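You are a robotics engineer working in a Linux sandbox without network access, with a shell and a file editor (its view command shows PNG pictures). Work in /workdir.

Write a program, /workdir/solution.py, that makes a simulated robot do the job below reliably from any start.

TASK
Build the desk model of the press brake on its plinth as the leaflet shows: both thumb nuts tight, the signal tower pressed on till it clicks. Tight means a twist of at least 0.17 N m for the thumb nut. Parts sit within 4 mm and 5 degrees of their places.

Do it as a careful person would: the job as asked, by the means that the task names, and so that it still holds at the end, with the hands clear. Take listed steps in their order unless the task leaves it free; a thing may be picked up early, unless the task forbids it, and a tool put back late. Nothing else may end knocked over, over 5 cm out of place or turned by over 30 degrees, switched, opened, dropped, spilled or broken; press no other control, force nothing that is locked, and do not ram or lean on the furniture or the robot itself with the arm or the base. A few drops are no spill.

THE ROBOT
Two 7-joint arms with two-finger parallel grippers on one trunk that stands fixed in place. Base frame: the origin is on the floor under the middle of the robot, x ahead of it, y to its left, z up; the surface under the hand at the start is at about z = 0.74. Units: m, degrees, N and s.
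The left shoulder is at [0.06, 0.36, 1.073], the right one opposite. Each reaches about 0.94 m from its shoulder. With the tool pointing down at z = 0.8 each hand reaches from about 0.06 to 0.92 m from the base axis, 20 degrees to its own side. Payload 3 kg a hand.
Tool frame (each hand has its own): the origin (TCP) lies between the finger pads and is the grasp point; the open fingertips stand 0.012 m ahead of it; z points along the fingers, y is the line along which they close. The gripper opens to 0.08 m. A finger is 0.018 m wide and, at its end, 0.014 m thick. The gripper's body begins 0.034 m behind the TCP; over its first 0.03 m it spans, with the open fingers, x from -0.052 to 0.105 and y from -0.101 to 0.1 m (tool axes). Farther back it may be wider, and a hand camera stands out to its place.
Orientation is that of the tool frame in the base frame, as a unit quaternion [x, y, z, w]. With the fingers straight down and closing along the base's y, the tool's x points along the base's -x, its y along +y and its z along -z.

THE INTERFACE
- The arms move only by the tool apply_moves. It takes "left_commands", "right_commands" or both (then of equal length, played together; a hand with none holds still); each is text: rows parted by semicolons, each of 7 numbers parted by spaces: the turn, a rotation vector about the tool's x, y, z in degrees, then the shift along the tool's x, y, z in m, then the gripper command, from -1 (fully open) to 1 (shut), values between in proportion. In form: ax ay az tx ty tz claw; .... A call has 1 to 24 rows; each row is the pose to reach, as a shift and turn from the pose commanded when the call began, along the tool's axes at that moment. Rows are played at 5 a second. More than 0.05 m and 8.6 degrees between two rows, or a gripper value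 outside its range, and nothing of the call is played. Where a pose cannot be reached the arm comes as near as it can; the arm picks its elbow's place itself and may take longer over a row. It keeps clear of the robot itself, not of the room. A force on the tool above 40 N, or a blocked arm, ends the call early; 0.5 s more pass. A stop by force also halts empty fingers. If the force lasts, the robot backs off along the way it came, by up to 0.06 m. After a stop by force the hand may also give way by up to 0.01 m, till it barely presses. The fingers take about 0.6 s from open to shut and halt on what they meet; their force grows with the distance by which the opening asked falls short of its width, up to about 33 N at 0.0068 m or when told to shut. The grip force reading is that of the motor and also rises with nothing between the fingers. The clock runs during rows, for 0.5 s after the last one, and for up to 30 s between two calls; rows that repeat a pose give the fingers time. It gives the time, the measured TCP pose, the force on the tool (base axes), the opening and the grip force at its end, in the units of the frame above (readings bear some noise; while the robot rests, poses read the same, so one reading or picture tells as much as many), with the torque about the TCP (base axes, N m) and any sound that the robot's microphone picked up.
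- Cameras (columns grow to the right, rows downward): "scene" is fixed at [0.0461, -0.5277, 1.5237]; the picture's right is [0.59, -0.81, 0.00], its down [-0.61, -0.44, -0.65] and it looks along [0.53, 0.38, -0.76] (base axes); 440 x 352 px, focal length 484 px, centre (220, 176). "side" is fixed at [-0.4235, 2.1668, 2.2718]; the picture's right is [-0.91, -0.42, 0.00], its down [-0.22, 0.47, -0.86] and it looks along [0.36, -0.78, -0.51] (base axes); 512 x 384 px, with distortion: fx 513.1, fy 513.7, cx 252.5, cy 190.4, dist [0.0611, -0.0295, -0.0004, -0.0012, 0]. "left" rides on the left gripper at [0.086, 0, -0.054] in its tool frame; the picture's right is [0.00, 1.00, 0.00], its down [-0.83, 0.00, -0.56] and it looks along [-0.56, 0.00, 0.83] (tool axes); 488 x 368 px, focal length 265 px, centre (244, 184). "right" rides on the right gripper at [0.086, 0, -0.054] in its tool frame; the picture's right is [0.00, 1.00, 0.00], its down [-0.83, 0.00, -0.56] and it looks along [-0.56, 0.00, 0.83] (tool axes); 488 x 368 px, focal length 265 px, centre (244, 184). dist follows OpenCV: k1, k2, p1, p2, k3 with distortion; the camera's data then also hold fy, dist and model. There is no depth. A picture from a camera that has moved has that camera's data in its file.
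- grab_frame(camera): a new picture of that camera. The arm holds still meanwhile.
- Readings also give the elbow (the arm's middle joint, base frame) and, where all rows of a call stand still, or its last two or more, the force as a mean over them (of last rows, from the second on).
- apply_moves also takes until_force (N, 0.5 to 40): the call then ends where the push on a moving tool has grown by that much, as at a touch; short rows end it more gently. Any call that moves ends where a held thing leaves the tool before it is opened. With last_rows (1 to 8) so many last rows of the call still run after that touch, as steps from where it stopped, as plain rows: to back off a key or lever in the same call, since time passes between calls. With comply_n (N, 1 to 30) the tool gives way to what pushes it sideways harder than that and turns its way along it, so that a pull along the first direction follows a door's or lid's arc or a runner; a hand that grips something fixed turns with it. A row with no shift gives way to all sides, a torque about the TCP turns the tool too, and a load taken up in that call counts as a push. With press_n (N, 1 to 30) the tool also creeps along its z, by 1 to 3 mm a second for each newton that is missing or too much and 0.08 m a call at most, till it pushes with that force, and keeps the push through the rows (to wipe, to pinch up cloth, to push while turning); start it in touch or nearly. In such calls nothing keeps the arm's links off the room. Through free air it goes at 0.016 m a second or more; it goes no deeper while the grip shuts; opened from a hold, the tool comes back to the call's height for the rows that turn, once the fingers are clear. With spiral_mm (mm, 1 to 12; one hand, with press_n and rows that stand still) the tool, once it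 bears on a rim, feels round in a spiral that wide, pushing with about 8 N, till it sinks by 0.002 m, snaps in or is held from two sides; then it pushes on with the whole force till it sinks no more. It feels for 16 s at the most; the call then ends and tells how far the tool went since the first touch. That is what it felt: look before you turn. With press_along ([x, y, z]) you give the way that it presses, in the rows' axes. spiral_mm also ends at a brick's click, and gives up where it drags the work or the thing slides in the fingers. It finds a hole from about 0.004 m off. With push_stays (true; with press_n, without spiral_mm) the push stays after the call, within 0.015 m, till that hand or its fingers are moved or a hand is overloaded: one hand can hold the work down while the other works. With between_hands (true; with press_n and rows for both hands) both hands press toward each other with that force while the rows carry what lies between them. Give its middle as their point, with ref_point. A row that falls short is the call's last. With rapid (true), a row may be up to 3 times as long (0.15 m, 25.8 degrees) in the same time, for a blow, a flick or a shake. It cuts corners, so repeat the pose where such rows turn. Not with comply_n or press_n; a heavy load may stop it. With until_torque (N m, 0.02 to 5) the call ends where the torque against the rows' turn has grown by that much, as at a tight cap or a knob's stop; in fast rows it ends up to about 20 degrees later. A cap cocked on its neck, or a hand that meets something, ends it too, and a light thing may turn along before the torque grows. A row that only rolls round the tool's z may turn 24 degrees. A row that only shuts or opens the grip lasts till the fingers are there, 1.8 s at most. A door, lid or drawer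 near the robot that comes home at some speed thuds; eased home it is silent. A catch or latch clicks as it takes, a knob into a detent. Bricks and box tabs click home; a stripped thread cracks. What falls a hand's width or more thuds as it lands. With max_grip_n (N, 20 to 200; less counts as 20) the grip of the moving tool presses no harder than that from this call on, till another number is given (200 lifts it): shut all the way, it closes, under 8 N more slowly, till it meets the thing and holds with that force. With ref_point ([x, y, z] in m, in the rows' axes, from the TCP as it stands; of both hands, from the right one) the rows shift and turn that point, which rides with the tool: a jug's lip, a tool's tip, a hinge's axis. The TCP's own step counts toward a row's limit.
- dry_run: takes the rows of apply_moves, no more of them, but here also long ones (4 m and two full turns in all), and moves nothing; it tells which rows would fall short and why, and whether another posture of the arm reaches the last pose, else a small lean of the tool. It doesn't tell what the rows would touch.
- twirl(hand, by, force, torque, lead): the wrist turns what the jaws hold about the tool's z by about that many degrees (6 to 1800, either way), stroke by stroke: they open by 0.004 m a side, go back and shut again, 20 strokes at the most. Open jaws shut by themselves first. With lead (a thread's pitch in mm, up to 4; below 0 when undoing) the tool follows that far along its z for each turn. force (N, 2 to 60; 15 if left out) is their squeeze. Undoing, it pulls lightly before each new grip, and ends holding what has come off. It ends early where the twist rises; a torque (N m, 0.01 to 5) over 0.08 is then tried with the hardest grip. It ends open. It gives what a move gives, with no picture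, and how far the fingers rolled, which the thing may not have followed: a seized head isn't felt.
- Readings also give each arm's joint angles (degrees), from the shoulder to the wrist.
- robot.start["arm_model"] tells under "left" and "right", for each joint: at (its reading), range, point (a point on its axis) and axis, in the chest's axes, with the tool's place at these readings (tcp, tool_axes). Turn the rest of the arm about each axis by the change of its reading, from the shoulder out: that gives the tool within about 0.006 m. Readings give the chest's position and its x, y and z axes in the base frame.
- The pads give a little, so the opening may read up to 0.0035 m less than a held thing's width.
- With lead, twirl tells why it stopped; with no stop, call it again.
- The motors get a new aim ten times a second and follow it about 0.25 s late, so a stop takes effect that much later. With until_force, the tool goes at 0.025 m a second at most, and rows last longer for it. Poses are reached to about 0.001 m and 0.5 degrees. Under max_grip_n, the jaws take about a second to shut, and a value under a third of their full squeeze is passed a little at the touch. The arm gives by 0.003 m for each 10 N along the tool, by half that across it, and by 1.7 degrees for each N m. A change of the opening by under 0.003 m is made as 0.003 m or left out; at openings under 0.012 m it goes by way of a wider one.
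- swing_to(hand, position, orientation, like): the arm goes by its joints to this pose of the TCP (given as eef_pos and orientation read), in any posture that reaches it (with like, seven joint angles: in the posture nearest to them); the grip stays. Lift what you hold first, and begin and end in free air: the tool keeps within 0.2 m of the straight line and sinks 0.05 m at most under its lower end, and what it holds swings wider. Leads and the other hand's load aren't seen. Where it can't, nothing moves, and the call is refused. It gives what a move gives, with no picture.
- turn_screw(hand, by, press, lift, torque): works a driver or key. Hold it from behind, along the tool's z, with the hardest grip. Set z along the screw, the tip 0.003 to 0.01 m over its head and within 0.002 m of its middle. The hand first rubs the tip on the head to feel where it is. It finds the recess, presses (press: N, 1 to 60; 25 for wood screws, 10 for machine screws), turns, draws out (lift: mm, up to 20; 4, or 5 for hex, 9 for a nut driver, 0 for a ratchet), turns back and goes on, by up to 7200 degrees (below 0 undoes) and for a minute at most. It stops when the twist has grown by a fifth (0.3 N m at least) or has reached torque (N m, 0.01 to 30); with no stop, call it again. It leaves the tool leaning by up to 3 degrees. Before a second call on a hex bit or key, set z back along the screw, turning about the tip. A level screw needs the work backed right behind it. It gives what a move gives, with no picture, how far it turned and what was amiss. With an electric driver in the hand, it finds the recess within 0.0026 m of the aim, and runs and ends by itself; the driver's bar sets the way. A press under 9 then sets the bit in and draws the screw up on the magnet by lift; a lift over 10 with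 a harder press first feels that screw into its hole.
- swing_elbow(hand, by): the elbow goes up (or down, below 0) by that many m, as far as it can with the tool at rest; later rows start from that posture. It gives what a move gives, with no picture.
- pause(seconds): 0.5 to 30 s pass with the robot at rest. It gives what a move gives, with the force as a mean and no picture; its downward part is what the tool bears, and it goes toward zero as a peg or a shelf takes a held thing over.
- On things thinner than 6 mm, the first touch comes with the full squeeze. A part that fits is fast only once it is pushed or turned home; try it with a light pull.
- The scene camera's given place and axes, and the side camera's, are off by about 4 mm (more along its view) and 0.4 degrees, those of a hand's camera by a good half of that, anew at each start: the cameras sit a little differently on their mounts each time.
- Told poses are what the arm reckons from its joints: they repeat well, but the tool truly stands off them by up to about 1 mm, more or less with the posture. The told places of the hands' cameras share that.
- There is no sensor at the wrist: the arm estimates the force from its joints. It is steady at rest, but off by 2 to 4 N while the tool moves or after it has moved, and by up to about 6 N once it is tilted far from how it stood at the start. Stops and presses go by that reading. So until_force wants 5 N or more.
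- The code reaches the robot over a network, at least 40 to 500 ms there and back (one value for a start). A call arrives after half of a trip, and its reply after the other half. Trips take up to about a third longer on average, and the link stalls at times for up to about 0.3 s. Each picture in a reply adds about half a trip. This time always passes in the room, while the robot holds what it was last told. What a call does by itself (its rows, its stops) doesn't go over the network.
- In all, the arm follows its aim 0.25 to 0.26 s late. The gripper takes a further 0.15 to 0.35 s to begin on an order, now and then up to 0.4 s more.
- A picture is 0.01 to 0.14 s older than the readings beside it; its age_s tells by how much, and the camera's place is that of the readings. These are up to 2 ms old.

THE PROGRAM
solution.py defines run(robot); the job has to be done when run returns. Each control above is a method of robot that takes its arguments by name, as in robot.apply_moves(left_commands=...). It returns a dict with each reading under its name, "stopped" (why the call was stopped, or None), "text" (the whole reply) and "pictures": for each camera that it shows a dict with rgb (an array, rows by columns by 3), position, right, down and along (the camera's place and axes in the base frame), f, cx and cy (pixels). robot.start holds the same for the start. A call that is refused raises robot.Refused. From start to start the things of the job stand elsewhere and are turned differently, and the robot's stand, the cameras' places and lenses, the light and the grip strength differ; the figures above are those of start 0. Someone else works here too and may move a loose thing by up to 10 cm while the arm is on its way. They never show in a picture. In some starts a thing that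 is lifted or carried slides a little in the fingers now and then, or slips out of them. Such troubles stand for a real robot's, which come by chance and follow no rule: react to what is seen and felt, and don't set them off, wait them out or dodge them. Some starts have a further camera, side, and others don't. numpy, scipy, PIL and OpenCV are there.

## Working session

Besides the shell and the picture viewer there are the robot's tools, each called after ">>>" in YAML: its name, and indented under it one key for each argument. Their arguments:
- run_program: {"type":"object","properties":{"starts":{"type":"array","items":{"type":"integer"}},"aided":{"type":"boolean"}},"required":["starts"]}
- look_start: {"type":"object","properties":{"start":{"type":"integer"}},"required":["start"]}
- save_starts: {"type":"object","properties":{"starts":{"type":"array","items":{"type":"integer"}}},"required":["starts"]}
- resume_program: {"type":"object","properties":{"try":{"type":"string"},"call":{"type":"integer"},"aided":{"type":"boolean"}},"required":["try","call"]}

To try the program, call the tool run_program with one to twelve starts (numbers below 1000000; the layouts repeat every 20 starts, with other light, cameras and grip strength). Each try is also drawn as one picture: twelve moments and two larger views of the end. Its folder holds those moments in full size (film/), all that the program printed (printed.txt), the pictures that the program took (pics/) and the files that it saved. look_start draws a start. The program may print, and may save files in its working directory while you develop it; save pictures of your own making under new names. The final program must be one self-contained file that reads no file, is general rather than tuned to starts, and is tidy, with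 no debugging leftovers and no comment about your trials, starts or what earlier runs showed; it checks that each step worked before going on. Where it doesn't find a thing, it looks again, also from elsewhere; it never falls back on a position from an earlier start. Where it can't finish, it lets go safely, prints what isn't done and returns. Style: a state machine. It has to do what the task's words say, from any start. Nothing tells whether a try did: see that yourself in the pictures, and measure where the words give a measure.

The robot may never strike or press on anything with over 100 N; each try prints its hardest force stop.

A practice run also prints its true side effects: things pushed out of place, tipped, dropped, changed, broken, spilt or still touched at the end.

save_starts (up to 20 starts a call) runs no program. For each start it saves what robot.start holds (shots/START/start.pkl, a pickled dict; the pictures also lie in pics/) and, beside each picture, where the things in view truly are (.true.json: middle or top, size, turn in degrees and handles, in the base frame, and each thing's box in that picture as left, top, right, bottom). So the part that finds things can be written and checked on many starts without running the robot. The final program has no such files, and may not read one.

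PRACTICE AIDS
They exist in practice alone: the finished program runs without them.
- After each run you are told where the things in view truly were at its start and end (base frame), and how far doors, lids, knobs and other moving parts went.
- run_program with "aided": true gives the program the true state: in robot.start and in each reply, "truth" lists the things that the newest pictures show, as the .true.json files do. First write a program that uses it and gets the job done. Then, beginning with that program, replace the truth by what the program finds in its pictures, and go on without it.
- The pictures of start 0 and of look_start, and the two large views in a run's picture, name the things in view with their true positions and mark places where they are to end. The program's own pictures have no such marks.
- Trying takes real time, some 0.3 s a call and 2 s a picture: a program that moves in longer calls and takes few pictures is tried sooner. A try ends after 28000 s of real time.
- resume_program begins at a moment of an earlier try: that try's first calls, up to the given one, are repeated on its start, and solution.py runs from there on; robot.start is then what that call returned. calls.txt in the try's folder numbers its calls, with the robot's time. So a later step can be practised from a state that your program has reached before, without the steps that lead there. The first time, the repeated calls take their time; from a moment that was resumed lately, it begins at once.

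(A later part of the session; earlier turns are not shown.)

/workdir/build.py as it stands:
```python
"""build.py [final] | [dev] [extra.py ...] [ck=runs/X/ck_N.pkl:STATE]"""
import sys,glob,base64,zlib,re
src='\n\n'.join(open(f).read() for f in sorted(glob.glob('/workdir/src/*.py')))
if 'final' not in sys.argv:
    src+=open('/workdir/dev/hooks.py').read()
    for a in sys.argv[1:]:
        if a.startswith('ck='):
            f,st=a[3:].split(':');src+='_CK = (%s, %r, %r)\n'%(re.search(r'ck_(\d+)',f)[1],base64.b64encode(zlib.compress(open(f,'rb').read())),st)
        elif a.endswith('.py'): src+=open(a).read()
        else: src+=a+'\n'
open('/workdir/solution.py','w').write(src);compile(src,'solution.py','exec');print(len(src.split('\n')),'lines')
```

```bash
cd /workdir && python build.py final && wc -l solution.py && sed -n 1,520p solution.py
```

```text
2086 lines
2085 solution.py
"""Builds the desk model of the press brake, step by step as its leaflet shows."""

import itertools
from collections import Counter
from dataclasses import dataclass, replace
from enum import Enum, auto
from operator import attrgetter, itemgetter

import cv2
import numpy as np
from numpy.linalg import inv as inverse
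from scipy.optimize import least_squares
from scipy.spatial import cKDTree
from scipy.spatial.transform import Rotation

MM = 0.001
UP = np.array([0.0, 0.0, 1.0])
BOX_LATTICE = np.array([point for point in itertools.product(range(-3, 4), repeat=3) if 3 in np.abs(point)]) / 3


# ---------------------------------------------------------------- poses (4 x 4 matrices)

def pose(position=(0, 0, 0), rotation=None):
    result = np.eye(4)
    result[:3, 3] = position
    if rotation is not None:
        result[:3, :3] = rotation
    return result


def shift(x=0.0, y=0.0, z=0.0):
    return pose((x, y, z))


def raised(frame, height):
    return shift(z=height) @ frame


def turn(axis, degrees):
    c, s = np.cos(np.radians(degrees)), np.sin(np.radians(degrees))
    i, j = {"x": (1, 2), "y": (2, 0), "z": (0, 1)}[axis]
    result = np.eye(4)
    result[i, i], result[i, j], result[j, i], result[j, j] = c, -s, s, c
    return result


def apply(frame, points):
    return np.asarray(points) @ frame[:3, :3].T + frame[:3, 3]


def nudge(vector):
    """The pose for a shift (m) and a rotation vector (rad), or a stack of poses for rows of them."""
    result = np.tile(np.eye(4), (*vector.shape[:-1], 1, 1))
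    result[..., :3, 3], result[..., :3, :3] = vector[..., :3], Rotation.from_rotvec(vector[..., 3:6]).as_matrix()
    return result


def offset(frame):
    """The shift and the rotation vector of a pose."""
    return np.r_[frame[:3, 3], Rotation.from_matrix(frame[:3, :3]).as_rotvec()]


def gap(first, second):
    """Distance (m) and angle (degrees) between two poses."""
    change = offset(inverse(first) @ second)
    return np.linalg.norm(change[:3]), np.degrees(np.linalg.norm(change[3:]))


def heading(frame):
    return np.degrees(np.arctan2(frame[1, 0] - frame[0, 1], frame[0, 0] + frame[1, 1]))


def lean(frame):
    return np.degrees(np.arccos(np.clip(frame[2, 2], -1, 1)))


def wrap(degrees, period=360.0):
    return (degrees + period / 2) % period - period / 2


def unit(vectors):
    return vectors / np.maximum(np.linalg.norm(vectors, axis=-1, keepdims=True), 1e-12)


# ---------------------------------------------------------------- shapes

class Prism:
    """Outlines (mm; inner ones are holes) drawn out along one axis from low to high."""

    def __init__(self, axis, low, high, *outlines, colour="grey"):
        self.order = {"x": [1, 2, 0], "y": [0, 2, 1], "z": [0, 1, 2]}[axis]
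        self.low, self.high, self.colour = low * MM, high * MM, colour
        self.loops = [np.array(outline, float) * MM for outline in outlines]
        self.starts = np.vstack(self.loops)
        self.sides = np.vstack([np.roll(loop, -1, 0) - loop for loop in self.loops])
        self.before = np.vstack([loop - np.roll(loop, 1, 0) for loop in self.loops])
        self.corners = np.vstack([self.lift(self.starts, self.low), self.lift(self.starts, self.high)])

    def lift(self, flat, height):
        points = np.empty((len(flat), 3))
        points[:, self.order[:2]] = flat
        points[:, self.order[2]] = height
        return points

    def encloses(self, flat):
        rel = flat[:, None] - self.starts
        spans = (rel[..., 1] < 0) != (rel[..., 1] < self.sides[:, 1])
        left = (rel[..., 0] * self.sides[:, 1] - rel[..., 1] * self.sides[:, 0]) * self.sides[:, 1] < 0
        return (spans & left).sum(1) % 2 == 1

    def meets(self, starts, ends):
        """The share of its length at which each line first enters the prism; infinite if it doesn't."""
        rays = np.where(np.abs(ends - starts) < 1e-9, 1e-9, ends - starts)
        near, far = (self.corners.min(0) - starts) / rays, (self.corners.max(0) - starts) / rays
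        enter = np.maximum(np.minimum(near, far).max(1), 0.002) + 2e-5
        length = np.minimum(np.maximum(near, far).min(1), 1.0) - 2e-5 - enter
        shares, close = np.full(len(rays), np.inf), length > 6e-5
        if close.any():
            first = (starts + rays * enter[:, None])[close][:, self.order[:2]]
            run = (rays * length[:, None])[close][:, self.order[:2]][:, None]
            rel = self.starts - first[:, None]
            cross = run[..., 0] * self.sides[:, 1] - run[..., 1] * self.sides[:, 0] + 1e-18
            on_ray = (rel[..., 0] * self.sides[:, 1] - rel[..., 1] * self.sides[:, 0]) / cross
            on_side = (rel[..., 0] * run[..., 1] - rel[..., 1] * run[..., 0]) / cross
            crossing = np.where((on_ray > 0) & (on_ray < 1) & (on_side >= 0) & (on_side <= 1), on_ray, np.inf).min(1)
            shares[close] = enter[close] + length[close] * np.where(self.encloses(first), 0, crossing)
        return shares

    def rim(self, spacing):
        """Middles and spans of short pieces of the outlines."""
        counts = np.maximum(1, np.round(np.linalg.norm(self.sides, axis=1) / spacing)).astype(int)
        side = np.repeat(np.arange(len(counts)), counts)
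        number = np.arange(len(side)) - np.repeat(np.cumsum(counts) - counts, counts)
        spans = self.sides[side] / counts[side, None]
        return self.starts[side] + spans * (number[:, None] + 0.5), spans

    def layers(self, spacing):
        """Middles and thickness of thin slices along the axis."""
        count = max(1, round((self.high - self.low) / spacing))
        thickness = (self.high - self.low) / count
        return self.low + (np.arange(count) + 0.5) * thickness, thickness

    def edges(self, eye, spacing):
        """Middles and spans of pieces of the creases and of the outline as the eye sees it."""
        flat, spans = self.rim(spacing)
        sight = eye[self.order[:2]] - self.starts
        facing = [s[:, 0] * sight[:, 1] - s[:, 1] * sight[:, 0] for s in (self.sides, self.before)]
        sharp = (unit(self.sides) * unit(self.before)).sum(1) < 0.8
        uprights = self.starts[sharp | (facing[0] * facing[1] < 0)]
        heights, thickness = self.layers(spacing)
        points = [self.lift(flat, self.low), self.lift(flat, self.high)] + [self.lift(uprights, h) for h in heights]
        spans = [self.lift(spans, 0)] * 2 + [self.lift(uprights * 0, thickness)] * len(heights)
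        return np.vstack(points), np.vstack(spans)

    def faces(self, spacing):
        """Middles of patches of the surface, and their normals, as long as the patches are large."""
        flat, spans = self.rim(spacing)
        heights, thickness = self.layers(spacing)
        least, size = self.starts.min(0), np.ptp(self.starts, axis=0)
        counts = np.maximum(1, np.round(size / spacing)).astype(int)
        grid = least + (np.indices(counts).reshape(2, -1).T + 0.5) * size / counts
        grid = grid[self.encloses(grid)]
        points = [self.lift(grid, self.low), self.lift(grid, self.high)] + [self.lift(flat, h) for h in heights]
        normals = [self.lift(grid * 0, np.prod(size / counts))] * 2
        normals += [self.lift(spans[:, ::-1] * [thickness, -thickness], 0)] * len(heights)
        return np.vstack(points), np.vstack(normals)


def rectangle(x0, x1, y0, y1):
    return [(x0, y0), (x1, y0), (x1, y1), (x0, y1)]


def circle(radius, x=0.0, y=0.0):
    angles = np.arange(24) * np.pi / 12
    return np.c_[x + 1.005 * radius * np.cos(angles), y + 1.005 * radius * np.sin(angles)]


def mirrored(half):
    return half + [(-x, y) for x, y in reversed(half)]


def block(x0, x1, y0, y1, z0, z1, colour="grey"):
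    return Prism("z", z0, z1, rectangle(x0, x1, y0, y1), colour=colour)


# ---------------------------------------------------------------- the kit (sizes in mm)

TABLE_Z = 0.74
MODEL_HEIGHT = 0.19
HAND = [(-21, 21, -102, 102, -70, -35), (-32, 32, -104, 104, -125, -70), (-54, -20, -19, 19, -82, -41),
        (66, 106, -22, 22, -80, -34), (20, 80, -8, 8, -95, -55), (-62, 62, -62, 62, -260, -105)]


class Kind:
    """One sort of thing. Its z is up when it is in place, and the fingers close along its y.

    symmetry: the turn about z after which it looks the same (0: any turn)
    grips: x and z of each grasp point, the width between the fingers there and their turn, if any; the best first
    travel: how far above its place it may first touch the model
    leeway: how far above its place it may stop without having landed on an edge
    bypass: where, from its place, it comes down to get past a neighbour
    """

    def __init__(self, name, prisms, symmetry=360, grips=(), travel=15, leeway=4, bypass=None):
        self.name, self.prisms, self.symmetry, self.turns = name, prisms, symmetry, symmetry > 0
        self.grips, self.travel, self.leeway = grips, travel * MM, leeway * MM
        self.bypass = np.array(bypass or (0, 0, travel)) * MM
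        self.corners = np.vstack([prism.corners for prism in prisms])
        self.middle = (self.corners.min(0) + self.corners.max(0)) / 2
        self.extent = np.ptp(self.corners, axis=0)
        self.size = np.linalg.norm(self.extent)
        spacing = max(6 * MM, self.size / 40)
        self.cloud = np.vstack([self.corners] + [prism.edges(np.ones(3), spacing)[0] for prism in prisms]
                               + [prism.faces(2 * spacing)[0] for prism in prisms])
        faces = [prism.faces(max(2 * MM, self.size / 40)) for prism in prisms]
        self.patches, self.normals = map(np.vstack, zip(*faces))
        self.colours = [prism.colour for prism, (points, _) in zip(prisms, faces) for _ in points]

    def alike(self, frame):
        """The poses in which it looks the same as in this one."""
        return [frame @ turn("z", degrees) for degrees in range(0, 360, self.symmetry or 15)]

    def on_table(self, frame):
        return raised(frame, -self.elevation(frame))

    def elevation(self, frame):
        return apply(frame, self.corners)[:, 2].min() - TABLE_Z


def plate(outline, colour):
    return Prism("y", -1.5, 1.5, outline, colour=colour)


def drum(radius, low, high, colour, bore=0.0, x=0.0):
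    return Prism("z", low, high, *[circle(r, x) for r in (radius, bore) if r], colour=colour)


def tab(half):
    return [(half - 2, -15), (half, -12), (half, 0)]


def notch(depth):
    return [(57, 0), (60, 6), (60, depth), (64, depth), (64, 6), (67, 0), (74, 0)]


def slot(x, y, half_x=2.2, half_y=2.2):
    return rectangle(x - half_x, x + half_x, y - half_y, y + half_y)


PLINTH = Kind("plinth", [Prism(
    "z", -18, 0, rectangle(-106, 106, -60, 60), slot(16, -32, half_x=40.7), slot(16, 10, half_x=20.7),
    slot(-46, 16, half_y=30.7), slot(78, 16, half_y=30.7), circle(5.6, -90, -40), circle(5.6, -90, 36),
    colour="light")])
PLATE_RACK = Kind("rack of plates", [Prism(
    "z", -18, -1, rectangle(-84, 84, -72, 122), slot(0, -50, half_x=20.7), slot(0, 0, half_x=40.7),
    slot(0, 50, half_x=74.7), slot(0, 100, half_x=46.7), colour="light")])
FRAME_RACK = Kind("rack of frames", [Prism(
    "z", -18, -1, rectangle(-120, 60, -62, 62), slot(-96, 0, half_y=30.7), slot(-46, 0, half_y=30.7),
    slot(0, 0, half_y=30.7), circle(5.6, 42, -32), circle(5.6, 42, 32), colour="light")])
BOARDS = (PLINTH, PLATE_RACK, FRAME_RACK)
LEAFLET = Kind("leaflet", [Prism("x", -210, 210, [(0, 0), (148, 257), (175, 0)], colour="light")])

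GAUGE = Kind("back gauge", [
    plate(mirrored(tab(19.7) + [(25.9, 0), (25.9, 30.3), (43.9, 30.3), (43.9, 48)]), "grey"),
    block(-36, -28, -14.4, -1.5, 42.8, 47.4, "yellow"), block(28, 36, -14.4, -1.5, 42.8, 47.4, "yellow")],
    grips=[(0, 36, 3), (0, 44, 3), (14, 44, 3), (-14, 44, 3)])
BED = Kind("bed", [
    plate(mirrored(tab(39.7) + [(69.9, 0), (69.9, 44), (52.2, 44), (50.3, 41), (50.3, 36)]), "grey")],
    symmetry=180, grips=[(0, 27, 3), (0, 33, 3), (35, 32, 3), (-35, 32, 3), (61, 39, 3), (-61, 39, 3)])
DIE = Kind("die", [
    Prism("x", -50, 50, mirrored([(1.85, 8), (1.85, 1.5), (2.85, 0), (7, 0), (7, 16), (3.5, 16), (0.01, 12)]),
          colour="grey")], symmetry=180, grips=[(0, 14.5, 14), (25, 14.5, 14), (-25, 14.5, 14)], travel=16)
FRAME = Kind("side frame", [
    plate([(-22, -15), (34, -15), (36, -12), (36, 0), (46, 0), (46, 120), (37.2, 120), (36, 117), (36, 104),
           (32, 104), (32, 117), (30.8, 120), (-38.8, 120), (-40, 117), (-40, 98), (-44, 98), (-44, 117),
           (-45.2, 120), (-52, 120), (-52, 80), (4, 80), (10, 74), (10, 36), (4, 30), (-39, 30), (-39, 0),
           (-24, 0), (-24, -12)], "teal"),
    drum(2.9, 120, 130, "grey")], grips=[(17, 107, 3), (17, 114, 3), (-17, 107, 3), (-22, 114, 3)], bypass=(3, 0, 44))
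TIE_BAR = Kind("tie bar", [plate(mirrored(notch(22) + [(74, 37.3)]), "grey")],
               symmetry=180, grips=[(0, 31, 3), (35, 33, 3), (-35, 33, 3)], travel=38)
RAM = Kind("ram", [
    plate(mirrored(notch(28) + [(74, 49.8), (53, 49.8), (51.5, 45), (30.5, 45), (29, 49.8)]), "red"),
    plate(rectangle(-46, 46, -14, 0), "grey")],
    symmetry=180, grips=[(0, 38, 3), (0, 45, 3), (35, 41, 3), (-35, 41, 3)], travel=50)
HOUSING = Kind("drive housing", [
    Prism("y", -10.1, 3.2, mirrored([(12.6, 0), (14.1, 1), (14.1, 40.9)]), colour="teal"),
    block(-12.3, 12.3, -10.4, -10.1, 2.9, 38.3, "cream"),
    Prism("x", -9.8, 9.8, [(3.2, 36.4), (7.5, 36.4), (7.5, 24.6), (10.4, 24.6), (10.4, 39.1), (3.2, 39.1)],
          colour="teal")], grips=[(0, 35, 20.7), (0, 35, 29.4, 90)], travel=18, leeway=3, bypass=(0, -2, 43))
COVER = Kind("top cover", [
    Prism("z", 0, 3, rectangle(-74, 74, -24, 24), circle(3.6, -62), circle(3.6, 62), colour="dark"),
    block(-23.5, 23.5, -16.9, 16.9, 3, 19.5, "dark"), drum(2.8, 19.5, 29, "grey")],
    symmetry=180, grips=[(0, 18, 34), (0, 18, 47, 90)], travel=10)
NUT = Kind("thumb nut", [drum(6.8, 0, 6.1, "yellow"), drum(11.6, 6.1, 13.3, "yellow", bore=2.4)],
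           symmetry=0, grips=[(0, 15, 24)], travel=7, leeway=10)
TOWER = Kind("signal tower", [
    drum(6.8, 0, 9.5, "dark"), drum(6.8, 9.5, 16.6, "green"), drum(6.8, 16.6, 24, "yellow"), drum(6.8, 24, 31, "red")],
    symmetry=0, grips=[(0, 22, 14), (0, 29, 14)], travel=10, leeway=5)
POST = Kind("fence post", [drum(4.6, -13.5, 0, "red"), drum(6.7, 0, 77, "red"), drum(2.8, 77, 91, "red")],
            symmetry=0, grips=[(0, 93, 6)], leeway=8)
PANEL = Kind("fence panel", [
    Prism("y", -1.5, 1.5, rectangle(-30, 30, 0, 76), rectangle(-26, 26, 4, 36.5), rectangle(-26, 26, 39.5, 72),
          colour="dark"),
    drum(8, 67.3, 76, "dark", bore=3.5, x=-38), drum(8, 67.3, 76, "dark", bore=3.5, x=38)],
    symmetry=180, grips=[(21, 80, 3), (-21, 80, 3), (41, 81.5, 16, -7), (-41, 81.5, 16, -7)], travel=81)

# The turns from upright in which a dropped part can come to rest.
FALLS = {
    GAUGE: [("x", 78), ("x", -90)], BED: [("x", 90)], TIE_BAR: [("x", 90)], RAM: [("x", 90)], PANEL: [("x", 85)],
    FRAME: [("x", 89), ("x", -89)], DIE: [("x", 90), ("x", 180)], COVER: [("x", 113), ("x", 146)],
    HOUSING: [("x", 90), ("x", -82), ("y", 90), ("y", -90), ("x", 180)],
    NUT: [("y", 51), ("y", 90), ("y", 180)], TOWER: [("y", 90), ("y", 180)], POST: [("y", 90)]}

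# Low grips by which a plate in the plinth serves as its handle.
HANDLES = {BED: [(0, 16, 3), (30, 16, 3), (-30, 16, 3), (55, 17, 3), (-55, 17, 3)], GAUGE: [(0, 20, 3), (0, 28, 3)]}


class Thing:
    """A thing and where it is believed to be (None: not known).

    seat: its place in the plinth's frame; bearers: the things that it is set on
    rack, berth: the rack that it comes in and its place there
    """

    def __init__(self, kind, seat=None, bearers=(), rack=None, berth=None):
        self.kind, self.seat, self.bearers, self.rack, self.berth = kind, seat, list(bearers), rack, berth
        self.pose = None
        self.fitted = self.fastened = False

    @property
    def middle(self):
        return apply(self.pose, self.kind.middle)

    @property
    def cloud(self):
        return apply(self.pose, self.kind.cloud)

    @property
    def fallen(self):
        return not (self.rack or self.fitted) and (self.berth is not None or lean(self.pose) > 5)


def place(x, y, z, degrees=0):
    return shift(x * MM, y * MM, z * MM) @ turn("z", degrees)


def make_kit():
    """The plinth, the two racks, the leaflet, and the parts of each of the leaflet's steps."""
    plinth, plates, frames = Thing(PLINTH, seat=np.eye(4)), Thing(PLATE_RACK), Thing(FRAME_RACK)
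    gauge = Thing(GAUGE, place(16, 10, 0), [plinth], plates, place(0, -50, 0))
    bed = Thing(BED, place(16, -32, 0), [plinth], plates, place(0, 0, 0))
    die = Thing(DIE, place(16, -32, 28), [bed])
    sides = [Thing(FRAME, place(x, 10, 0, 90), [plinth], frames, place(berth, -6, 0, 90))
             for x, berth in ((-46, -96), (78, -46))]
    ram = Thing(RAM, place(16, -32, 70), sides, plates, place(0, 100, -1))
    tie_bar = Thing(TIE_BAR, place(16, 44, 82), sides, plates, place(0, 50, -15))
    housings = [Thing(HOUSING, place(x, -37.6, 78.5), [ram]) for x in (-25, 57)]
    cover = Thing(COVER, place(16, 10, 120), sides)
    nuts = [Thing(NUT, place(x, 10, 123), [cover] + sides) for x in (-46, 78)]
    tower = Thing(TOWER, place(16, 10, 139.5), [cover])
    posts = [Thing(POST, place(-90, y, 0), [plinth], frames, place(42, berth, -1))
             for y, berth in ((36, -32), (-40, 32))]
    panel = Thing(PANEL, place(-90, -2, 10.3, 90), posts, frames, place(0, 0, -15, 90))
    steps = [[gauge, bed], [die], sides, [ram, tie_bar], housings, [cover], nuts, [*posts, tower], [panel]]
    return plinth, [plates, frames], Thing(LEAFLET), steps


# ---------------------------------------------------------------- seeing

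COLOURS = ("wood", "grey", "light", "dark", "teal", "green", "red", "yellow", "cream")
IN_ANY_LIGHT = {"light": "grey", "dark": "grey"}
EDGE_ANGLES = np.arange(0, 180, 15)


def fingers(opening):
    """The two fingers, a little oversize, in the tool's frame."""
    outline = np.array([(-1, 13), (15, 13), (15, -5), (27, -26), (27, -41), (9, -41), (9, -7), (-1, -7)])
    return [Prism("x", -11, 11, (outline + (opening / 2 / MM, 0)) * (side, 1)) for side in (1, -1)]


def hand(opening):
    return fingers(opening) + [block(*box) for box in HAND]


def colour_masks(image, woods):
    """Sorts the pixels by colour. The standard is the table's wood, whose shades in one camera gather in woods."""
    logs = np.log(cv2.GaussianBlur(image, (0, 0), 0.8) + 3)
    shades = np.dstack([logs[..., 0] - logs[..., 1], logs[..., 1] - logs[..., 2], logs[..., 1]])
    brown = (np.abs(shades[..., 0] - 0.25) < 0.15) & (np.abs(shades[..., 1] - 0.33) < 0.17)
    woods.append(np.median(shades[brown], 0) if brown.any() else (0.2, 0.3, 4.5))
    red, yellow, light = np.moveaxis(shades - (*np.median(woods, 0)[:2], woods[-1][2]), 2, 0)
    black = (np.abs(red + 0.1) < 0.22) & (np.abs(yellow + 0.25) < 0.18) & (light < -0.7)
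    grey = (np.abs(red + 0.22) < 0.1) & (np.abs(yellow + 0.31) < 0.12) | black
    masks = {"wood": (np.abs(red) < 0.07) & (np.abs(yellow) < 0.12),
             "grey": grey, "light": grey & (light > -0.6), "dark": grey & (light < -0.4),
             "teal": (red < -0.36) & (yellow < -0.2), "green": (red < -0.3) & (yellow > -0.2),
             "red": red > 0.38, "yellow": (yellow > 0.25) & (np.abs(red) < 0.38),
             "cream": (np.abs(red + 0.17) < 0.1) & (np.abs(yellow + 0.15) < 0.1)}
    return np.dstack([masks[colour] for colour in COLOURS])


def edge_strength(slope, brightness):
    contrast = (slope / (brightness + 40)) ** 2
    return contrast / (contrast + 0.05 ** 2)


def edge_maps(image, weights=1.0):
    """For each direction, how near each pixel is to a strong edge that faces that way, from 0 to 255."""
    dx, dy = (cv2.Sobel(image, -1, *order, scale=1 / 8) for order in ((1, 0), (0, 1)))
    slope = np.sqrt((dx ** 2 + dy ** 2).sum(2))
    angle = np.arctan2(2 * (dx * dy).sum(2), (dx ** 2 - dy ** 2).sum(2)) / 2
    grid, across = np.float32(np.dstack(np.indices(slope.shape)[::-1])), np.dstack([np.cos(angle), np.sin(angle)])
    beside = np.maximum(*(cv2.remap(slope, grid + side * across, None, cv2.INTER_LINEAR) for side in (1, -1)))
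    strength = np.uint8(255 * weights * (slope >= beside) * edge_strength(slope, image.mean(2)))
    sharp = strength[..., None] * (np.abs(wrap(np.degrees(angle)[..., None] - EDGE_ANGLES, 180)) < 22)
    return np.max([np.uint8(share * cv2.dilate(sharp, np.ones((size, size), np.uint8)))
                   for size, share in ((1, 1), (3, 0.75), (5, 0.45), (9, 0.28), (15, 0.16), (27, 0.08))], 0)


def in_sight(points, eye, solids):
    """Which of the points the eye sees past the solids (each a pose and its prisms)."""
    seen = np.ones(len(points), bool)
    for frame, prisms in solids:
        local, local_eye = apply(inverse(frame), points), apply(inverse(frame), eye)
        for prism in prisms:
            seen[seen] = np.isinf(prism.meets(local[seen], local_eye))
    return seen


class View:
    """A picture from a hand's camera."""

    def __init__(self, picture, arm, other):
        self.arm, self.focal = arm, picture["f"]
        self.centre = np.array([picture["cx"], picture["cy"]]) - 0.5
        axes = np.array([picture["right"], picture["down"], picture["along"]]).T
        self.told_camera = pose(picture["position"], Rotation.from_matrix(axes).as_matrix())
        self.hands = [(arm.pose, fingers(arm.read("opening"))), (other.pose, hand(other.read("opening")))]
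        self.image = cv2.GaussianBlur(picture["rgb"].astype(np.float32), (0, 0), 0.6)
        self.colours, self.edges = colour_masks(self.image, arm.woods), edge_maps(self.image)

    @property
    def camera(self):
        return pose(self.arm.bias) @ self.told_camera @ self.arm.mount

    def pixels(self, local):
        return self.centre + self.focal * local[..., :2] / np.maximum(local[..., 2:], 0.01)

    def project(self, points):
        return self.pixels(apply(inverse(self.camera), points))

    def sample(self, maps, layers, points, moves):
        """The value of each point's layer of the maps at its place in the picture, after each of the moves."""
        frames = inverse(self.camera) @ moves
        pixels = self.pixels(points @ frames[:, :3, :3].transpose(0, 2, 1) + frames[:, None, :3, 3]) + 0.5
        columns, rows = (np.clip(pixels[..., axis], 0, maps.shape[1 - axis] - 1).astype(int) for axis in (0, 1))
        return maps[rows, columns, layers]

    def shows(self, points, world):
        """Which of the points are in the picture, hidden neither by a thing nor by a hand."""
        seen = (np.abs(self.project(points) - self.centre) < self.centre - 3).all(1)
        seen[seen] = in_sight(points[seen], self.camera[:3, 3], self.solids(world))
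        return seen

    def solids(self, world):
        return self.hands + [(thing.pose, thing.kind.prisms) for thing in world if thing.pose is not None]

    def uncovered(self, world):
        """The pixels that show neither a known thing nor a finger."""
        mask = np.ones(self.image.shape[:2], np.uint8)
        for frame, prisms in self.solids(world):
            for prism in prisms:
                corners = self.project(apply(frame, prism.corners)).round().astype(np.int32)
                cv2.fillConvexPoly(mask, cv2.convexHull(corners), 0)
        return cv2.erode(mask, np.ones((5, 5), np.uint8)) > 0


class Outline:
    """The edges of some things that one view should show, and the edges that it does show near them."""

    def __init__(self, things, view, world):
        points, spans = [], []
        for thing in things:
            eye = apply(inverse(thing.pose), view.camera[:3, 3])
            for prism in thing.kind.prisms:
                middles, pieces = prism.edges(eye, 5 * np.linalg.norm(eye - thing.kind.middle) / view.focal)
                points.append(apply(thing.pose, middles))
                spans.append(pieces @ thing.pose[:3, :3].T)
        points, spans = np.vstack(points), np.vstack(spans)
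        seen = view.shows(points, world)
        self.view, self.points, self.pixels = view, points[seen], view.project(points[seen])
        self.along = (view.project(self.points + 0.1 * spans[seen]) - self.pixels) * 10
        self.across = unit(self.along)[:, ::-1] * (1, -1)
        self.weights = np.minimum(np.linalg.norm(self.along, axis=1) / 5, 2.5)

    def slopes(self, pivot):
        """By how many pixels each edge moves for a shift or turn of the things along the pivot's axes."""
        moved = [apply(pivot @ nudge(step) @ inverse(pivot), self.points) for step in np.eye(6) * 1e-5]
        return ((self.view.project(np.array(moved)) - self.pixels) * self.across).sum(2).T / 1e-5

    def nearest(self, reach):
        """For each piece, the distance (px) and the strength of the likeliest edge on a line across it."""
        steps = np.arange(-3, 3.1, 0.5)
        line = self.pixels[:, None] + steps[:, None] * self.across[:, None]
        profile = sum(cv2.remap(self.view.image, np.float32(line + part * self.along[:, None]), None,
                                cv2.INTER_CUBIC, borderMode=cv2.BORDER_REPLICATE) for part in (-0.3, 0, 0.3)) / 3
        slope = np.linalg.norm(profile[:, 2:] - profile[:, :-2], axis=2)
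        before, here, after = slope[:, :-2], slope[:, 1:-1], slope[:, 2:]
        peak = (here > before) & (here >= after)
        distances = steps[2:-2] + 0.25 * (after - before) / np.where(peak, 2 * here - before - after + 1e-6, np.inf)
        strengths = peak * edge_strength(here, profile[:, 2:-2].mean(2)) * np.exp(-2 * (distances / reach) ** 2)
        best = np.arange(len(strengths)), strengths.argmax(1)
        return distances[best], strengths[best]

    def scores(self, moves):
        """How much of the outline lies on the picture's edges after each of the moves."""
        some = slice(None, None, len(self.points) // 300 + 1)
        layers = np.round(np.degrees(np.arctan2(*self.across[some].T[::-1])) / EDGE_ANGLES[1]).astype(int)
        found = self.view.sample(self.view.edges, layers % len(EDGE_ANGLES), self.points[some], moves)
        return found @ self.weights[some] * some.step
```

```bash
cd /workdir && sed -n 520,1000p solution.py
```

```text
        return found @ self.weights[some] * some.step


class Skin:
    """The patches of some things' surface that one view should show, with their colours and areas (px)."""

    def __init__(self, things, view, world):
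        points = np.vstack([apply(thing.pose, thing.kind.patches) for thing in things])
        normals = np.vstack([thing.kind.normals @ thing.pose[:3, :3].T for thing in things])
        seen = view.shows(points, world)
        self.view, self.points = view, points[seen]
        self.colours = np.array([COLOURS.index(IN_ANY_LIGHT.get(colour, colour))
                                 for thing in things for colour in thing.kind.colours])[seen]
        self.areas = apparent_areas(self.points, normals[seen], view.camera[:3, 3]) * view.focal ** 2

    def scores(self, moves):
        """The area that has the right colour in the picture after each of the moves."""
        some = slice(None, None, len(self.points) // 150 + 1)
        found = self.view.sample(self.view.colours, self.colours[some], self.points[some], moves)
        return found @ self.areas[some] * self.areas.sum() / (self.areas[some].sum() + 1e-6)


def apparent_areas(points, normals, eye):
    return np.abs(((points - eye) * normals).sum(1)) / np.linalg.norm(points - eye, axis=1) ** 3


def right_colour(skins, moves):
    return sum(skin.scores(moves) for skin in skins) / (sum(skin.areas.sum() for skin in skins) + 5)


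def outlines(things, views, world):
    return [outline for outline in (Outline(things, view, world) for view in views) if len(outline.points)]


def slack(x=0.0, y=0.0, z=0.0, roll=0.0, pitch=0.0, yaw=0.0):
    """How far a thing may be from where it is believed to be, in mm and degrees along its own axes."""
    return np.r_[x * MM, y * MM, z * MM, np.radians([roll, pitch, yaw])]


def least_change(slopes, distances, weights, spread, so_far):
    """One least-squares step toward the picture's edges, drawn back to where the unknowns began."""
    scaled = slopes * spread
    normal = scaled.T @ (scaled * weights[:, None]) + np.eye(len(spread))
    return spread * np.linalg.solve(normal, scaled.T @ (weights * distances) - so_far / np.maximum(spread, 1e-9))


def evolve(merit, size=48, generations=24):
    """The six numbers from -1 to 1 of the greatest merit, by differential evolution."""
    dice = np.random.default_rng(0)
    herd = dice.uniform(-1, 1, (600, 6)) * np.linspace(0, 1, 600)[:, None] ** 0.5
    merits = merit(herd)
    fittest = np.argsort(-merits)[:size]
    herd, merits = herd[fittest], merits[fittest]
    for _ in range(generations):
        leaders = herd[dice.choice(np.argsort(-merits)[:size // 6], size)]
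        young = np.clip(herd + 0.6 * (leaders - herd + dice.permutation(herd) - dice.permutation(herd)), -1, 1)
        young_merits = merit(young)
        better = young_merits > merits
        herd[better], merits[better] = young[better], young_merits[better]
    return herd[merits.argmax()]


def align(things, views, world, bounds, pivot=None):
    """Moves the things as one body till they lie on what the pictures show.

    The bounds hold along the pivot's axes; without one, along those of the first thing.
    """
    pivot = things[0].pose if pivot is None else pivot
    first_poses = [thing.pose for thing in things]

    def moves(steps):
        return pivot @ nudge(steps) @ inverse(pivot)

    def move(step):
        for thing, first in zip(things, first_poses):
            thing.pose = moves(step) @ first

    def merit(shares):
        trials = moves(shares * bounds)
        return (sum(line.scores(trials) for line in lines) * (0.3 + right_colour(skins, trials))
                * (1 - 0.015 * (shares[:, bounds > 0] ** 2).sum(1)))

    lines, skins = outlines(things, views, world), [Skin(things, view, world) for view in views]
    found = evolve(merit) * bounds if lines else np.zeros(6)
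    for reach in (2.0, 1.5, 1.5):
        move(found)
        lines = outlines(things, views, world)
        if lines:
            distances, strengths = np.hstack([line.nearest(reach) for line in lines])
            found += least_change(np.vstack([line.slopes(pivot @ nudge(found)) for line in lines]), distances,
                                  strengths * np.concatenate([line.weights for line in lines]), bounds / 2, found)
    move(found)


def edge_match(things, views, world):
    """The share of the things' edges that the pictures bear out."""
    seen = outlines(things, views, world)
    return sum(line.weights @ line.nearest(2.0)[1] for line in seen) / (sum(line.weights.sum() for line in seen) + 3)


def colour_match(things, views, world):
    """The share of the things' surface that has the right colour in the pictures."""
    return right_colour([Skin(things, view, world) for view in views], np.eye(4)[None])[0]


def calibrate(arms, plinth, views, world):
    """Finds how each camera sits on its hand, and each arm's bias, from views of the plinth from all round."""
    first, sightings = plinth.pose, []
    for view in views:
        plinth.pose = first
        align([plinth], [view], world, slack(8, 8, 6, yaw=1))
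        align([plinth], [view], world, slack(1, 1, 2, 1, 1, 0.5))
        if edge_match([plinth], [view], world) > 0.55:
            line = Outline([plinth], view, world)
            distances, strengths = line.nearest(1.5)
            sightings.append((view, apply(inverse(plinth.pose), line.points),
                              line.pixels + line.across * distances[:, None],
                              line.across * np.sqrt(strengths * line.weights)[:, None]))
    spread = np.concatenate([slack(9, 9, yaw=3)] + [np.r_[slack(2, 2, 3, 0.3, 0.3, 0.3), [0.5 * MM] * 3]] * len(arms))

    def misfits(scaled):
        values = scaled * spread
        plinth.pose = first @ nudge(values)
        for arm, own in zip(arms, values[6:].reshape(-1, 9)):
            arm.mount, arm.bias = nudge(own), own[6:]
        return np.concatenate([scaled] + [((view.project(apply(plinth.pose, points)) - pixels) * across).sum(1)
                                          for view, points, pixels, across in sightings])

    misfits(least_squares(misfits, np.zeros(len(spread))).x)
    return all(sum(view.arm is arm for view, *_ in sightings) >= 5 for arm in arms)


class Chart:
    """What a set of views shows of the table, apart from the things that are known, as a map from above."""

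    CELL, CORNER, SHAPE = 0.003, np.array([0.2, -0.81]), (300, 540)

    def __init__(self, views, world):
        self.views = [(view, view.uncovered(world)) for view in views]
        self.places = self.CORNER + self.CELL * np.dstack(np.indices(self.SHAPE))
        self.layers = {}

    def layer(self, colour, height):
        """For each cell, the share of the views that show the colour at that height above it."""
        level = round(height / 0.006)
        if (colour, level) not in self.layers:
            votes = np.zeros((*self.SHAPE, 2), np.float32)
            for view, uncovered in self.views:
                plane = (inverse(view.camera) @ shift(*self.CORNER, TABLE_Z + level * 0.006))[:3, [1, 0, 3]]
                lens = np.array([[view.focal, 0, view.centre[0]], [0, view.focal, view.centre[1]], [0, 0, 1]])
                shown = view.colours[..., COLOURS.index(colour)] & uncovered
                votes += cv2.warpPerspective(np.float32(np.dstack([shown, uncovered])),
                                             lens @ plane * (self.CELL, self.CELL, 1), self.SHAPE[::-1],
                                             flags=cv2.INTER_LINEAR | cv2.WARP_INVERSE_MAP)
            self.layers[colour, level] = votes[..., 0] / (votes[..., 1] + 0.2)
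        return self.layers[colour, level]

    def presence(self, points, colours):
        """For each cell taken as the origin, the share of the points that are seen in their colours."""
        return sum(np.roll(self.layer(colour, point[2]), -np.round(point[:2] / self.CELL).astype(int), (0, 1))
                   for point, colour in zip(points, colours)) / len(points)

    def guesses(self, things, yaws, table, count=3):
        """The likeliest moves on the table for a group of things that stands at the base's origin."""
        points = np.vstack([apply(thing.pose, thing.kind.patches) for thing in things]) - TABLE_Z * UP
        colours = np.concatenate([thing.kind.colours for thing in things])
        areas = np.linalg.norm(np.vstack([thing.kind.normals for thing in things]), axis=1) * (points[:, 2] < 0.09)
        some = np.random.default_rng(0).choice(len(points), 70, p=areas / areas.sum())
        low, high = points.min(0) / MM - 9, points.max(0) / MM + 9
        border = block(low[0], high[0], low[1], high[1], 0, 1)
        around = border.lift(border.rim((high - low)[:2].sum() * MM / 14)[0], 0)
        scores = np.array([self.presence(apply(turn("z", yaw), points[some]), colours[some])
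                           * (0.2 + self.presence(apply(turn("z", yaw), around), ["wood"] * len(around)))
                           for yaw in yaws])
        best = scores.max(0) * ((self.places > table[0] + 0.01) & (self.places < table[1] - 0.04)).all(2)
        for _ in range(count):
            cell = np.unravel_index(best.argmax(), self.SHAPE)
            if best[cell] > 0.05:
                yield shift(*self.places[cell]) @ turn("z", yaws[scores[:, cell[0], cell[1]].argmax()])
            best[np.linalg.norm(self.places - self.places[cell], axis=2) < 0.025] = 0

    def table(self):
        """The least and the greatest x and y of the table's top."""
        wood = cv2.morphologyEx(np.uint8(self.layer("wood", 0) > 0.5), cv2.MORPH_OPEN, np.ones((9, 9), np.uint8))
        rows, columns = np.flatnonzero(wood.sum(1) > 40), np.flatnonzero(wood.sum(0) > 30)
        return self.places[rows[0], columns[0]], self.places[rows[-1], columns[-1]]


# ---------------------------------------------------------------- finding a part however it lies

def spread_evenly(weights, count):
    """Indices of so many items, each drawn as often as suits its weight."""
    return np.searchsorted(np.cumsum(weights), (np.arange(count) + 0.5) / count * weights.sum())


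def floor(points, world, margin):
    """The height of the table, or of the board on it, under each point."""
    heights = np.full(points.shape[:-1], TABLE_Z)
    for thing in world:
        if thing.kind in BOARDS and thing.pose is not None:
            beyond = np.abs(apply(inverse(thing.pose), points) - thing.kind.middle) - thing.kind.extent / 2
            heights[(beyond[..., :2] < margin).all(-1)] = TABLE_Z + thing.kind.extent[2]
    return heights


class Aspects:
    """Samples of the edges and of the surface that a kind of thing shows in each direction, from its middle."""

    DIRECTIONS = unit(BOX_LATTICE)

    def __init__(self, kind):
        colours = np.array([COLOURS.index(IN_ANY_LIGHT.get(colour, colour)) for colour in kind.colours])
        alone, samples = [(np.eye(4), kind.prisms)], []
        for direction in self.DIRECTIONS:
            eye = kind.middle + 0.25 * direction
            points, spans = map(np.vstack, zip(*(prism.edges(eye, kind.size / 30) for prism in kind.prisms)))
            lengths = np.linalg.norm(np.cross(spans, direction), axis=1) * in_sight(points, eye, alone)
            areas = apparent_areas(kind.patches, kind.normals, eye) * in_sight(kind.patches, eye, alone)
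            edges, patches = spread_evenly(lengths, 48), spread_evenly(areas, 32)
            samples.append((points[edges] - kind.middle, spans[edges], lengths.sum(),
                            kind.patches[patches] - kind.middle, colours[patches]))
        self.points, self.spans, self.lengths, self.patches, self.colours = map(np.array, zip(*samples))


class Novelty:
    """What a view shows that the known things don't explain."""

    def __init__(self, view, world, table):
        self.view = view
        brightness = np.log(view.image[::2, ::2].mean(2) + 3)
        flat = (2 * np.indices(brightness.shape)[::-1].reshape(2, -1).T - view.centre) / view.focal
        eye, ends = view.camera[:3, 3], apply(view.camera, np.c_[flat, np.ones(len(flat))])
        colours = view.colours[::2, ::2]
        self.depth = ((eye[2] - TABLE_Z) / np.maximum(eye[2] - ends[:, 2], 0.01)).reshape(brightness.shape)
        spots = (eye + (ends - eye) * self.depth.reshape(-1, 1))[:, :2].reshape(*brightness.shape, 2)
        self.new = ~colours[..., COLOURS.index("wood")] & ((spots > table[0]) & (spots < table[1])).all(2)
        for frame, prisms in view.solids(world):
            for prism in prisms:
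                depth = prism.meets(apply(inverse(frame), eye), apply(inverse(frame), ends)).reshape(brightness.shape)
                nearer, colour = depth < self.depth, IN_ANY_LIGHT.get(prism.colour, prism.colour)
                self.depth[nearer] = depth[nearer]
                self.new[nearer] = ~colours[nearer, COLOURS.index(colour)]
                if prism.colour == "light" and nearer.any():
                    self.new[nearer] |= np.abs(brightness[nearer] - np.percentile(brightness[nearer], 70)) > 0.15
        known = np.zeros(view.image.shape[:2], np.uint8)
        columns, rows = Outline([thing for thing in world if thing.pose is not None], view, world).pixels.round().T
        known[rows.astype(int), columns.astype(int)] = 1
        self.edges = edge_maps(view.image, 1 - 0.7 * cv2.dilate(known, np.ones((7, 7), np.uint8)))

    def locate(self, local):
        """The rows and columns of points in the camera's frame, and whether each could be seen there."""
        pixels = (self.view.pixels(local) + 0.5).astype(int)
        columns, rows = (np.clip(pixels[..., axis], 0, self.edges.shape[1 - axis] - 1) for axis in (0, 1))
        inside = (columns == pixels[..., 0]) & (rows == pixels[..., 1])
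        return rows, columns, inside & (local[..., 2] < self.depth[rows // 2, columns // 2] + 3 * MM)

    def paint(self, local, colours):
        """Whether each point could be seen, and how well the picture bears out something new of its colour there."""
        rows, columns, seen = self.locate(local)
        return seen, seen * self.view.colours[rows, columns, colours] * (0.6 + 0.4 * self.new[rows // 2, columns // 2])

    def evidence(self, aspects, frames):
        """For each pose of a thing's middle: all its edges, those due and those found, and its paint due and found."""
        local = inverse(self.view.camera) @ frames
        turns, shifts = local[:, :3, :3].transpose(0, 2, 1), local[:, None, :3, 3]
        side = ((turns * shifts).sum(2) @ aspects.DIRECTIONS.T).argmin(1)
        points, spans = aspects.points[side] @ turns + shifts, aspects.spans[side] @ turns
        along = spans[..., :2] * points[..., 2:] - points[..., :2] * spans[..., 2:]
        layers = np.round(np.degrees(np.arctan2(-along[..., 0], along[..., 1])) / EDGE_ANGLES[1]).astype(int)
        rows, columns, seen = self.locate(points)
        counts = [np.ones_like(seen), seen, seen * self.edges[rows, columns, layers % len(EDGE_ANGLES)] / 255,
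                  *self.paint(aspects.patches[side] @ turns + shifts, aspects.colours[side])]
        return np.array([count.mean(1) for count in counts]) * aspects.lengths[side]


class Hunt:
    """The search for a part in any pose: many guesses, of which the better ones are varied again and again."""

    def __init__(self, kind, views, world, table):
        self.kind, self.aspects, self.world = kind, Aspects(kind), world
        self.outermost = kind.corners[np.unique((Aspects.DIRECTIONS @ kind.corners.T).argmax(1))] - kind.middle
        self.novelties = [Novelty(view, world, table) for view in views]
        self.dice = np.random.default_rng(0)

    def plausibility(self, frames):
        """Falls from 1 as a pose sinks into the table or, unless it stands upright as in a slot, into a board."""
        corners = self.outermost @ frames[:, :3, :3].transpose(0, 2, 1) + frames[:, None, :3, 3]
        sunk = np.where(frames[:, 2, 2:3] > 0.96, TABLE_Z, floor(corners, self.world, -4 * MM)) - corners[..., 2]
        return 1 / (1 + np.maximum(sunk.max(1) - 1.5 * MM, 0) / 0.008)

    def merits(self, frames):
        whole, edges_due, edges, paint_due, paint = sum(view.evidence(self.aspects, frames) for view in self.novelties)
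        return ((edges + 0.03 * edges_due) / np.sqrt(edges_due + 0.5 * whole) * (paint / (paint_due + 0.1 * whole)) ** 2
                * self.plausibility(frames))

    def guesses(self, area, count=24000):
        """Poses of the middle where its colours show, half of them near an attitude in which it can rest."""
        kind, dice = self.kind, self.dice
        spots = np.c_[dice.uniform(*area, (10 * count, 2)), TABLE_Z + MODEL_HEIGHT * dice.random(10 * count) ** 2]
        colours = [colour for colour, share in Counter(self.aspects.colours.flat).items()
                   if share > 0.1 * self.aspects.colours.size]
        seen = votes = 0
        for novelty in self.novelties:
            due, found = novelty.paint(apply(inverse(novelty.view.camera), spots)[:, None], colours)
            seen, votes = seen + due[:, 0], votes + found.max(1)
        attitudes = np.array([np.eye(4)] + [turn(*fall) for fall in FALLS[kind]])
        turns = np.zeros((2, count, 6))
        turns[0, :, 5] = dice.uniform(-np.pi, np.pi, count)
        turns[1, :, 3:] = dice.normal(size=(count, 3)) * dice.choice((0.1, 0.3, 0.6, 1.5), (count, 1))
        frames = nudge(turns[0]) @ nudge(turns[1]) @ dice.choice(attitudes, count)
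        frames[:, :3, 3] = spots[spread_evenly((votes / (seen + 0.5)) ** 10, count)]
        return frames

    def likeliest(self, area):
        """The few likeliest poses of the part within an area of the table."""
        dice, herd = self.dice, self.guesses(area)
        merits = np.concatenate([self.merits(some) for some in np.array_split(herd, 12)])
        flips = np.array([np.eye(4)] * 12 + [turn(axis, 180) for axis in "xyz"])
        for size, stride in zip(np.geomspace(1500, 12, 60).astype(int), np.geomspace(0.22, 0.03, 60)):
            fittest = np.argsort(-merits)[:size]
            herd, merits, brood = herd[fittest], merits[fittest], max(1, 1200 // size)
            steps = dice.normal(size=(size * brood, 6)) * dice.uniform(0, 1.4 * stride, (size * brood, 1))
            young = np.repeat(herd, brood, 0) @ nudge(steps * np.repeat((self.kind.size / 3, 1), 3))
            young = young @ dice.choice(flips, len(young))
            young_merits = self.merits(young)
            best = young_merits.reshape(size, brood).argmax(1) + brood * np.arange(size)
            better = young_merits[best] > merits
            herd[better], merits[better] = young[best[better]], young_merits[best[better]]
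        return herd[np.argsort(-merits)[:4]] @ pose(-self.kind.middle)


# ---------------------------------------------------------------- the arms

DOWN = turn("y", 180)
LENS = pose((0.086, 0, -0.054)) @ turn("y", -34.2) @ turn("z", 90)
FULL_OPENING = 0.08
FINGERTIP = 0.012
RELEASE_ROOM = 6 * MM
UPPER_ARM, FOREARM = 0.327, 0.393


def tool(position, yaw=0.0, pitch=0.0):
    """Fingers down, the camera toward the robot at yaw 0; pitch swings the fingers away from the camera."""
    return pose(position) @ turn("z", yaw) @ turn("y", -pitch) @ DOWN


def backed(target, distance):
    return target @ shift(z=-distance)


def withdrawn(target, distance):
    """The pose as nearly above the target as the fingers get without a move along the line on which they close."""
    return pose(distance * unit(UP - target[2, 1] * target[:3, 1])) @ target


def looking(target, distance, yaw, pitch):
    """The tool pose whose camera has the target a little above the middle of its picture."""
    result = tool((0, 0, 0), yaw, pitch)
    return pose(target - apply(result @ LENS, [0, -0.12 * distance, distance])) @ result


class Arm:
    """One arm. Its poses are true ones: what the joints tell, put right by the bias that the camera found."""

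    def __init__(self, robot, side):
        self.robot, self.side = robot, side
        self.sign = 1 if side == "left" else -1
        self.shoulder = np.add(robot.start["chest position"], robot.start["arm_model"][side]["point"][0])
        self.other = None
        self.reply = robot.start
        self.bias = np.zeros(3)
        self.mount = np.eye(4)
        self.woods = []
        self.sounds = ""
        self.commanded = self.told
        self.asked_opening = FULL_OPENING
        self.rest = tool((0.6, 0.39 * self.sign, 1.24))

    def read(self, name):
        return self.reply[f"{self.side}_{name}"]

    @property
    def told(self):
        return pose(self.read("eef_pos"), Rotation.from_quat(self.read("orientation")).as_matrix())

    @property
    def pose(self):
        return pose(self.bias) @ self.told

    @property
    def aim(self):
        return pose(self.bias) @ self.commanded

    @property
    def at_rest(self):
        return gap(self.aim, self.rest)[0] < 0.02

    def joints(self, target):
        """The elbow, standing as high as it can, the wrist, and the direction from the wrist to the tool's axis."""
        knuckle, axis, elbow = apply(target, [0, 0, -0.207]), target[:3, 2], self.shoulder
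        for _ in range(2):
            outward = unit(knuckle - elbow - (knuckle - elbow) @ axis * axis)
            line = knuckle - 0.088 * outward - self.shoulder
            length, along = np.linalg.norm(line), unit(line)
            ahead = np.clip((length ** 2 + UPPER_ARM ** 2 - FOREARM ** 2) / (2 * length), -UPPER_ARM, UPPER_ARM)
            elbow = self.shoulder + ahead * along + np.sqrt(UPPER_ARM ** 2 - ahead ** 2) * unit(UP - along[2] * along)
        return elbow, self.shoulder + line, outward

    def bulk(self, target, opening):
        """Middles and half sizes, in the tool's frame, of boxes round the fingers (six), hand, wrist and forearm."""
        half = opening / 2 / MM
        boxes = [(-10, 10, side * (half + inner), side * (half + outer), back, front) for side in (1, -1)
                 for inner, outer, back, front in ((0, 14, -6, 12), (9, 20, -16, -6), (10, 25.5, -37, -16))]
        ends = np.reshape(boxes + HAND, (-1, 3, 2)) * MM
        elbow, wrist, outward = self.joints(target)
        joints = wrist + np.vstack([np.outer([-0.06, 0.06], np.cross(target[:3, 2], outward)),
                                    np.outer([0.25, 0.5, 0.75], elbow - wrist)])
        return (np.vstack([ends.mean(2), apply(inverse(target), joints)]),
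                np.vstack([np.ptp(ends, axis=2) / 2, np.full((2, 3), 0.05), np.full((3, 3), 0.06)]))

    def hull(self, target, opening, margin=0.0):
        """Points all over the outside of those boxes, in the base frame."""
        middles, halves = self.bulk(target, opening)
        return apply(target, np.vstack(middles[:, None] + (halves[:, None] + margin) * BOX_LATTICE))

    @property
    def cloud(self):
        return self.hull(self.aim, FULL_OPENING, 0.015)

    def strain(self, target):
        """How near a pose is to the end of the arm's length or of its last joint's turn: 1 is at the end."""
        _, wrist, outward = self.joints(target)
        roll = np.degrees(np.arctan2(-outward @ target[:3, 1], -outward @ target[:3, 0]))
        stretch = np.linalg.norm(wrist - self.shoulder)
        straight = unit(wrist - self.shoulder) @ target[:3, 2]
        return max((stretch - 0.61) / 0.1, (abs(wrap(roll + 45 * self.sign)) - 110) / 45, (straight - 0.6) / 0.3, 0)

    def highest(self, target, height):
        """The pose straight above the target that is as near to the height as the arm reaches."""
        above = (raised(target, rise) for rise in np.arange(height - target[2, 3], 0, -0.01))
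        return next((top for top in above if self.strain(top) <= 1), target)

    def twist(self, target):
        """The tool's yaw, counted the way round that the last joint can go."""
        x, y = target[:2, 3] - self.shoulder[:2]
        middle = np.degrees(np.arctan2(y, x)) - 45 * self.sign
        return middle + wrap(heading(target @ DOWN) - middle)

    def path(self, start, goal, step, degrees=7.5):
        """Evenly spaced poses along a straight line, without the start."""
        ends = []
        for end in (start, goal):
            twist = self.twist(end)
            ends.append(np.r_[offset(end @ DOWN @ turn("z", -twist)), np.radians(twist)])
        change = ends[1] - ends[0]
        count = max(np.linalg.norm(change[:3]) / step, np.degrees(np.linalg.norm(change[3:])) / degrees, 1)
        between = np.linspace(ends[0], ends[1], int(np.ceil(count)) + 1)[1:]
        return [nudge(values) @ turn("z", np.degrees(values[6])) @ DOWN for values in between]

    def rows(self, poses):
        claw = 1 - 2 * self.asked_opening / FULL_OPENING
        changes = np.array([offset(inverse(self.aim) @ target) for target in poses])
        changes[:, 5] = np.unwrap(changes[:, 5])
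        text = "; ".join(" ".join(f"{value:.5f}" for value in (*np.degrees(change[3:]), *change[:3], claw))
                         for change in changes)
        return {f"{self.side}_commands": text}

    def go(self, *goals, step=0.04, hold=0, **options):
        """Moves through the goals. Tells whether the tool went all the way."""
        poses = [self.aim]
        for goal in goals:
            poses += self.path(poses[-1], goal, step)
        poses = poses[1:] + poses[-1:] * hold
        return all(self.play(poses[first:first + 24], **options) for first in range(0, len(poses), 24))

    def play(self, poses, **options):
        self.reply = self.robot.apply_moves(**self.rows(poses), **options)
        self.sounds += str(self.reply.get("heard", ""))
        self.commanded = pose(-self.bias) @ poses[-1]
        distance, angle = gap(self.commanded, self.told)
        arrived = not self.reply["stopped"] and distance < 4 * MM and angle < 3
```

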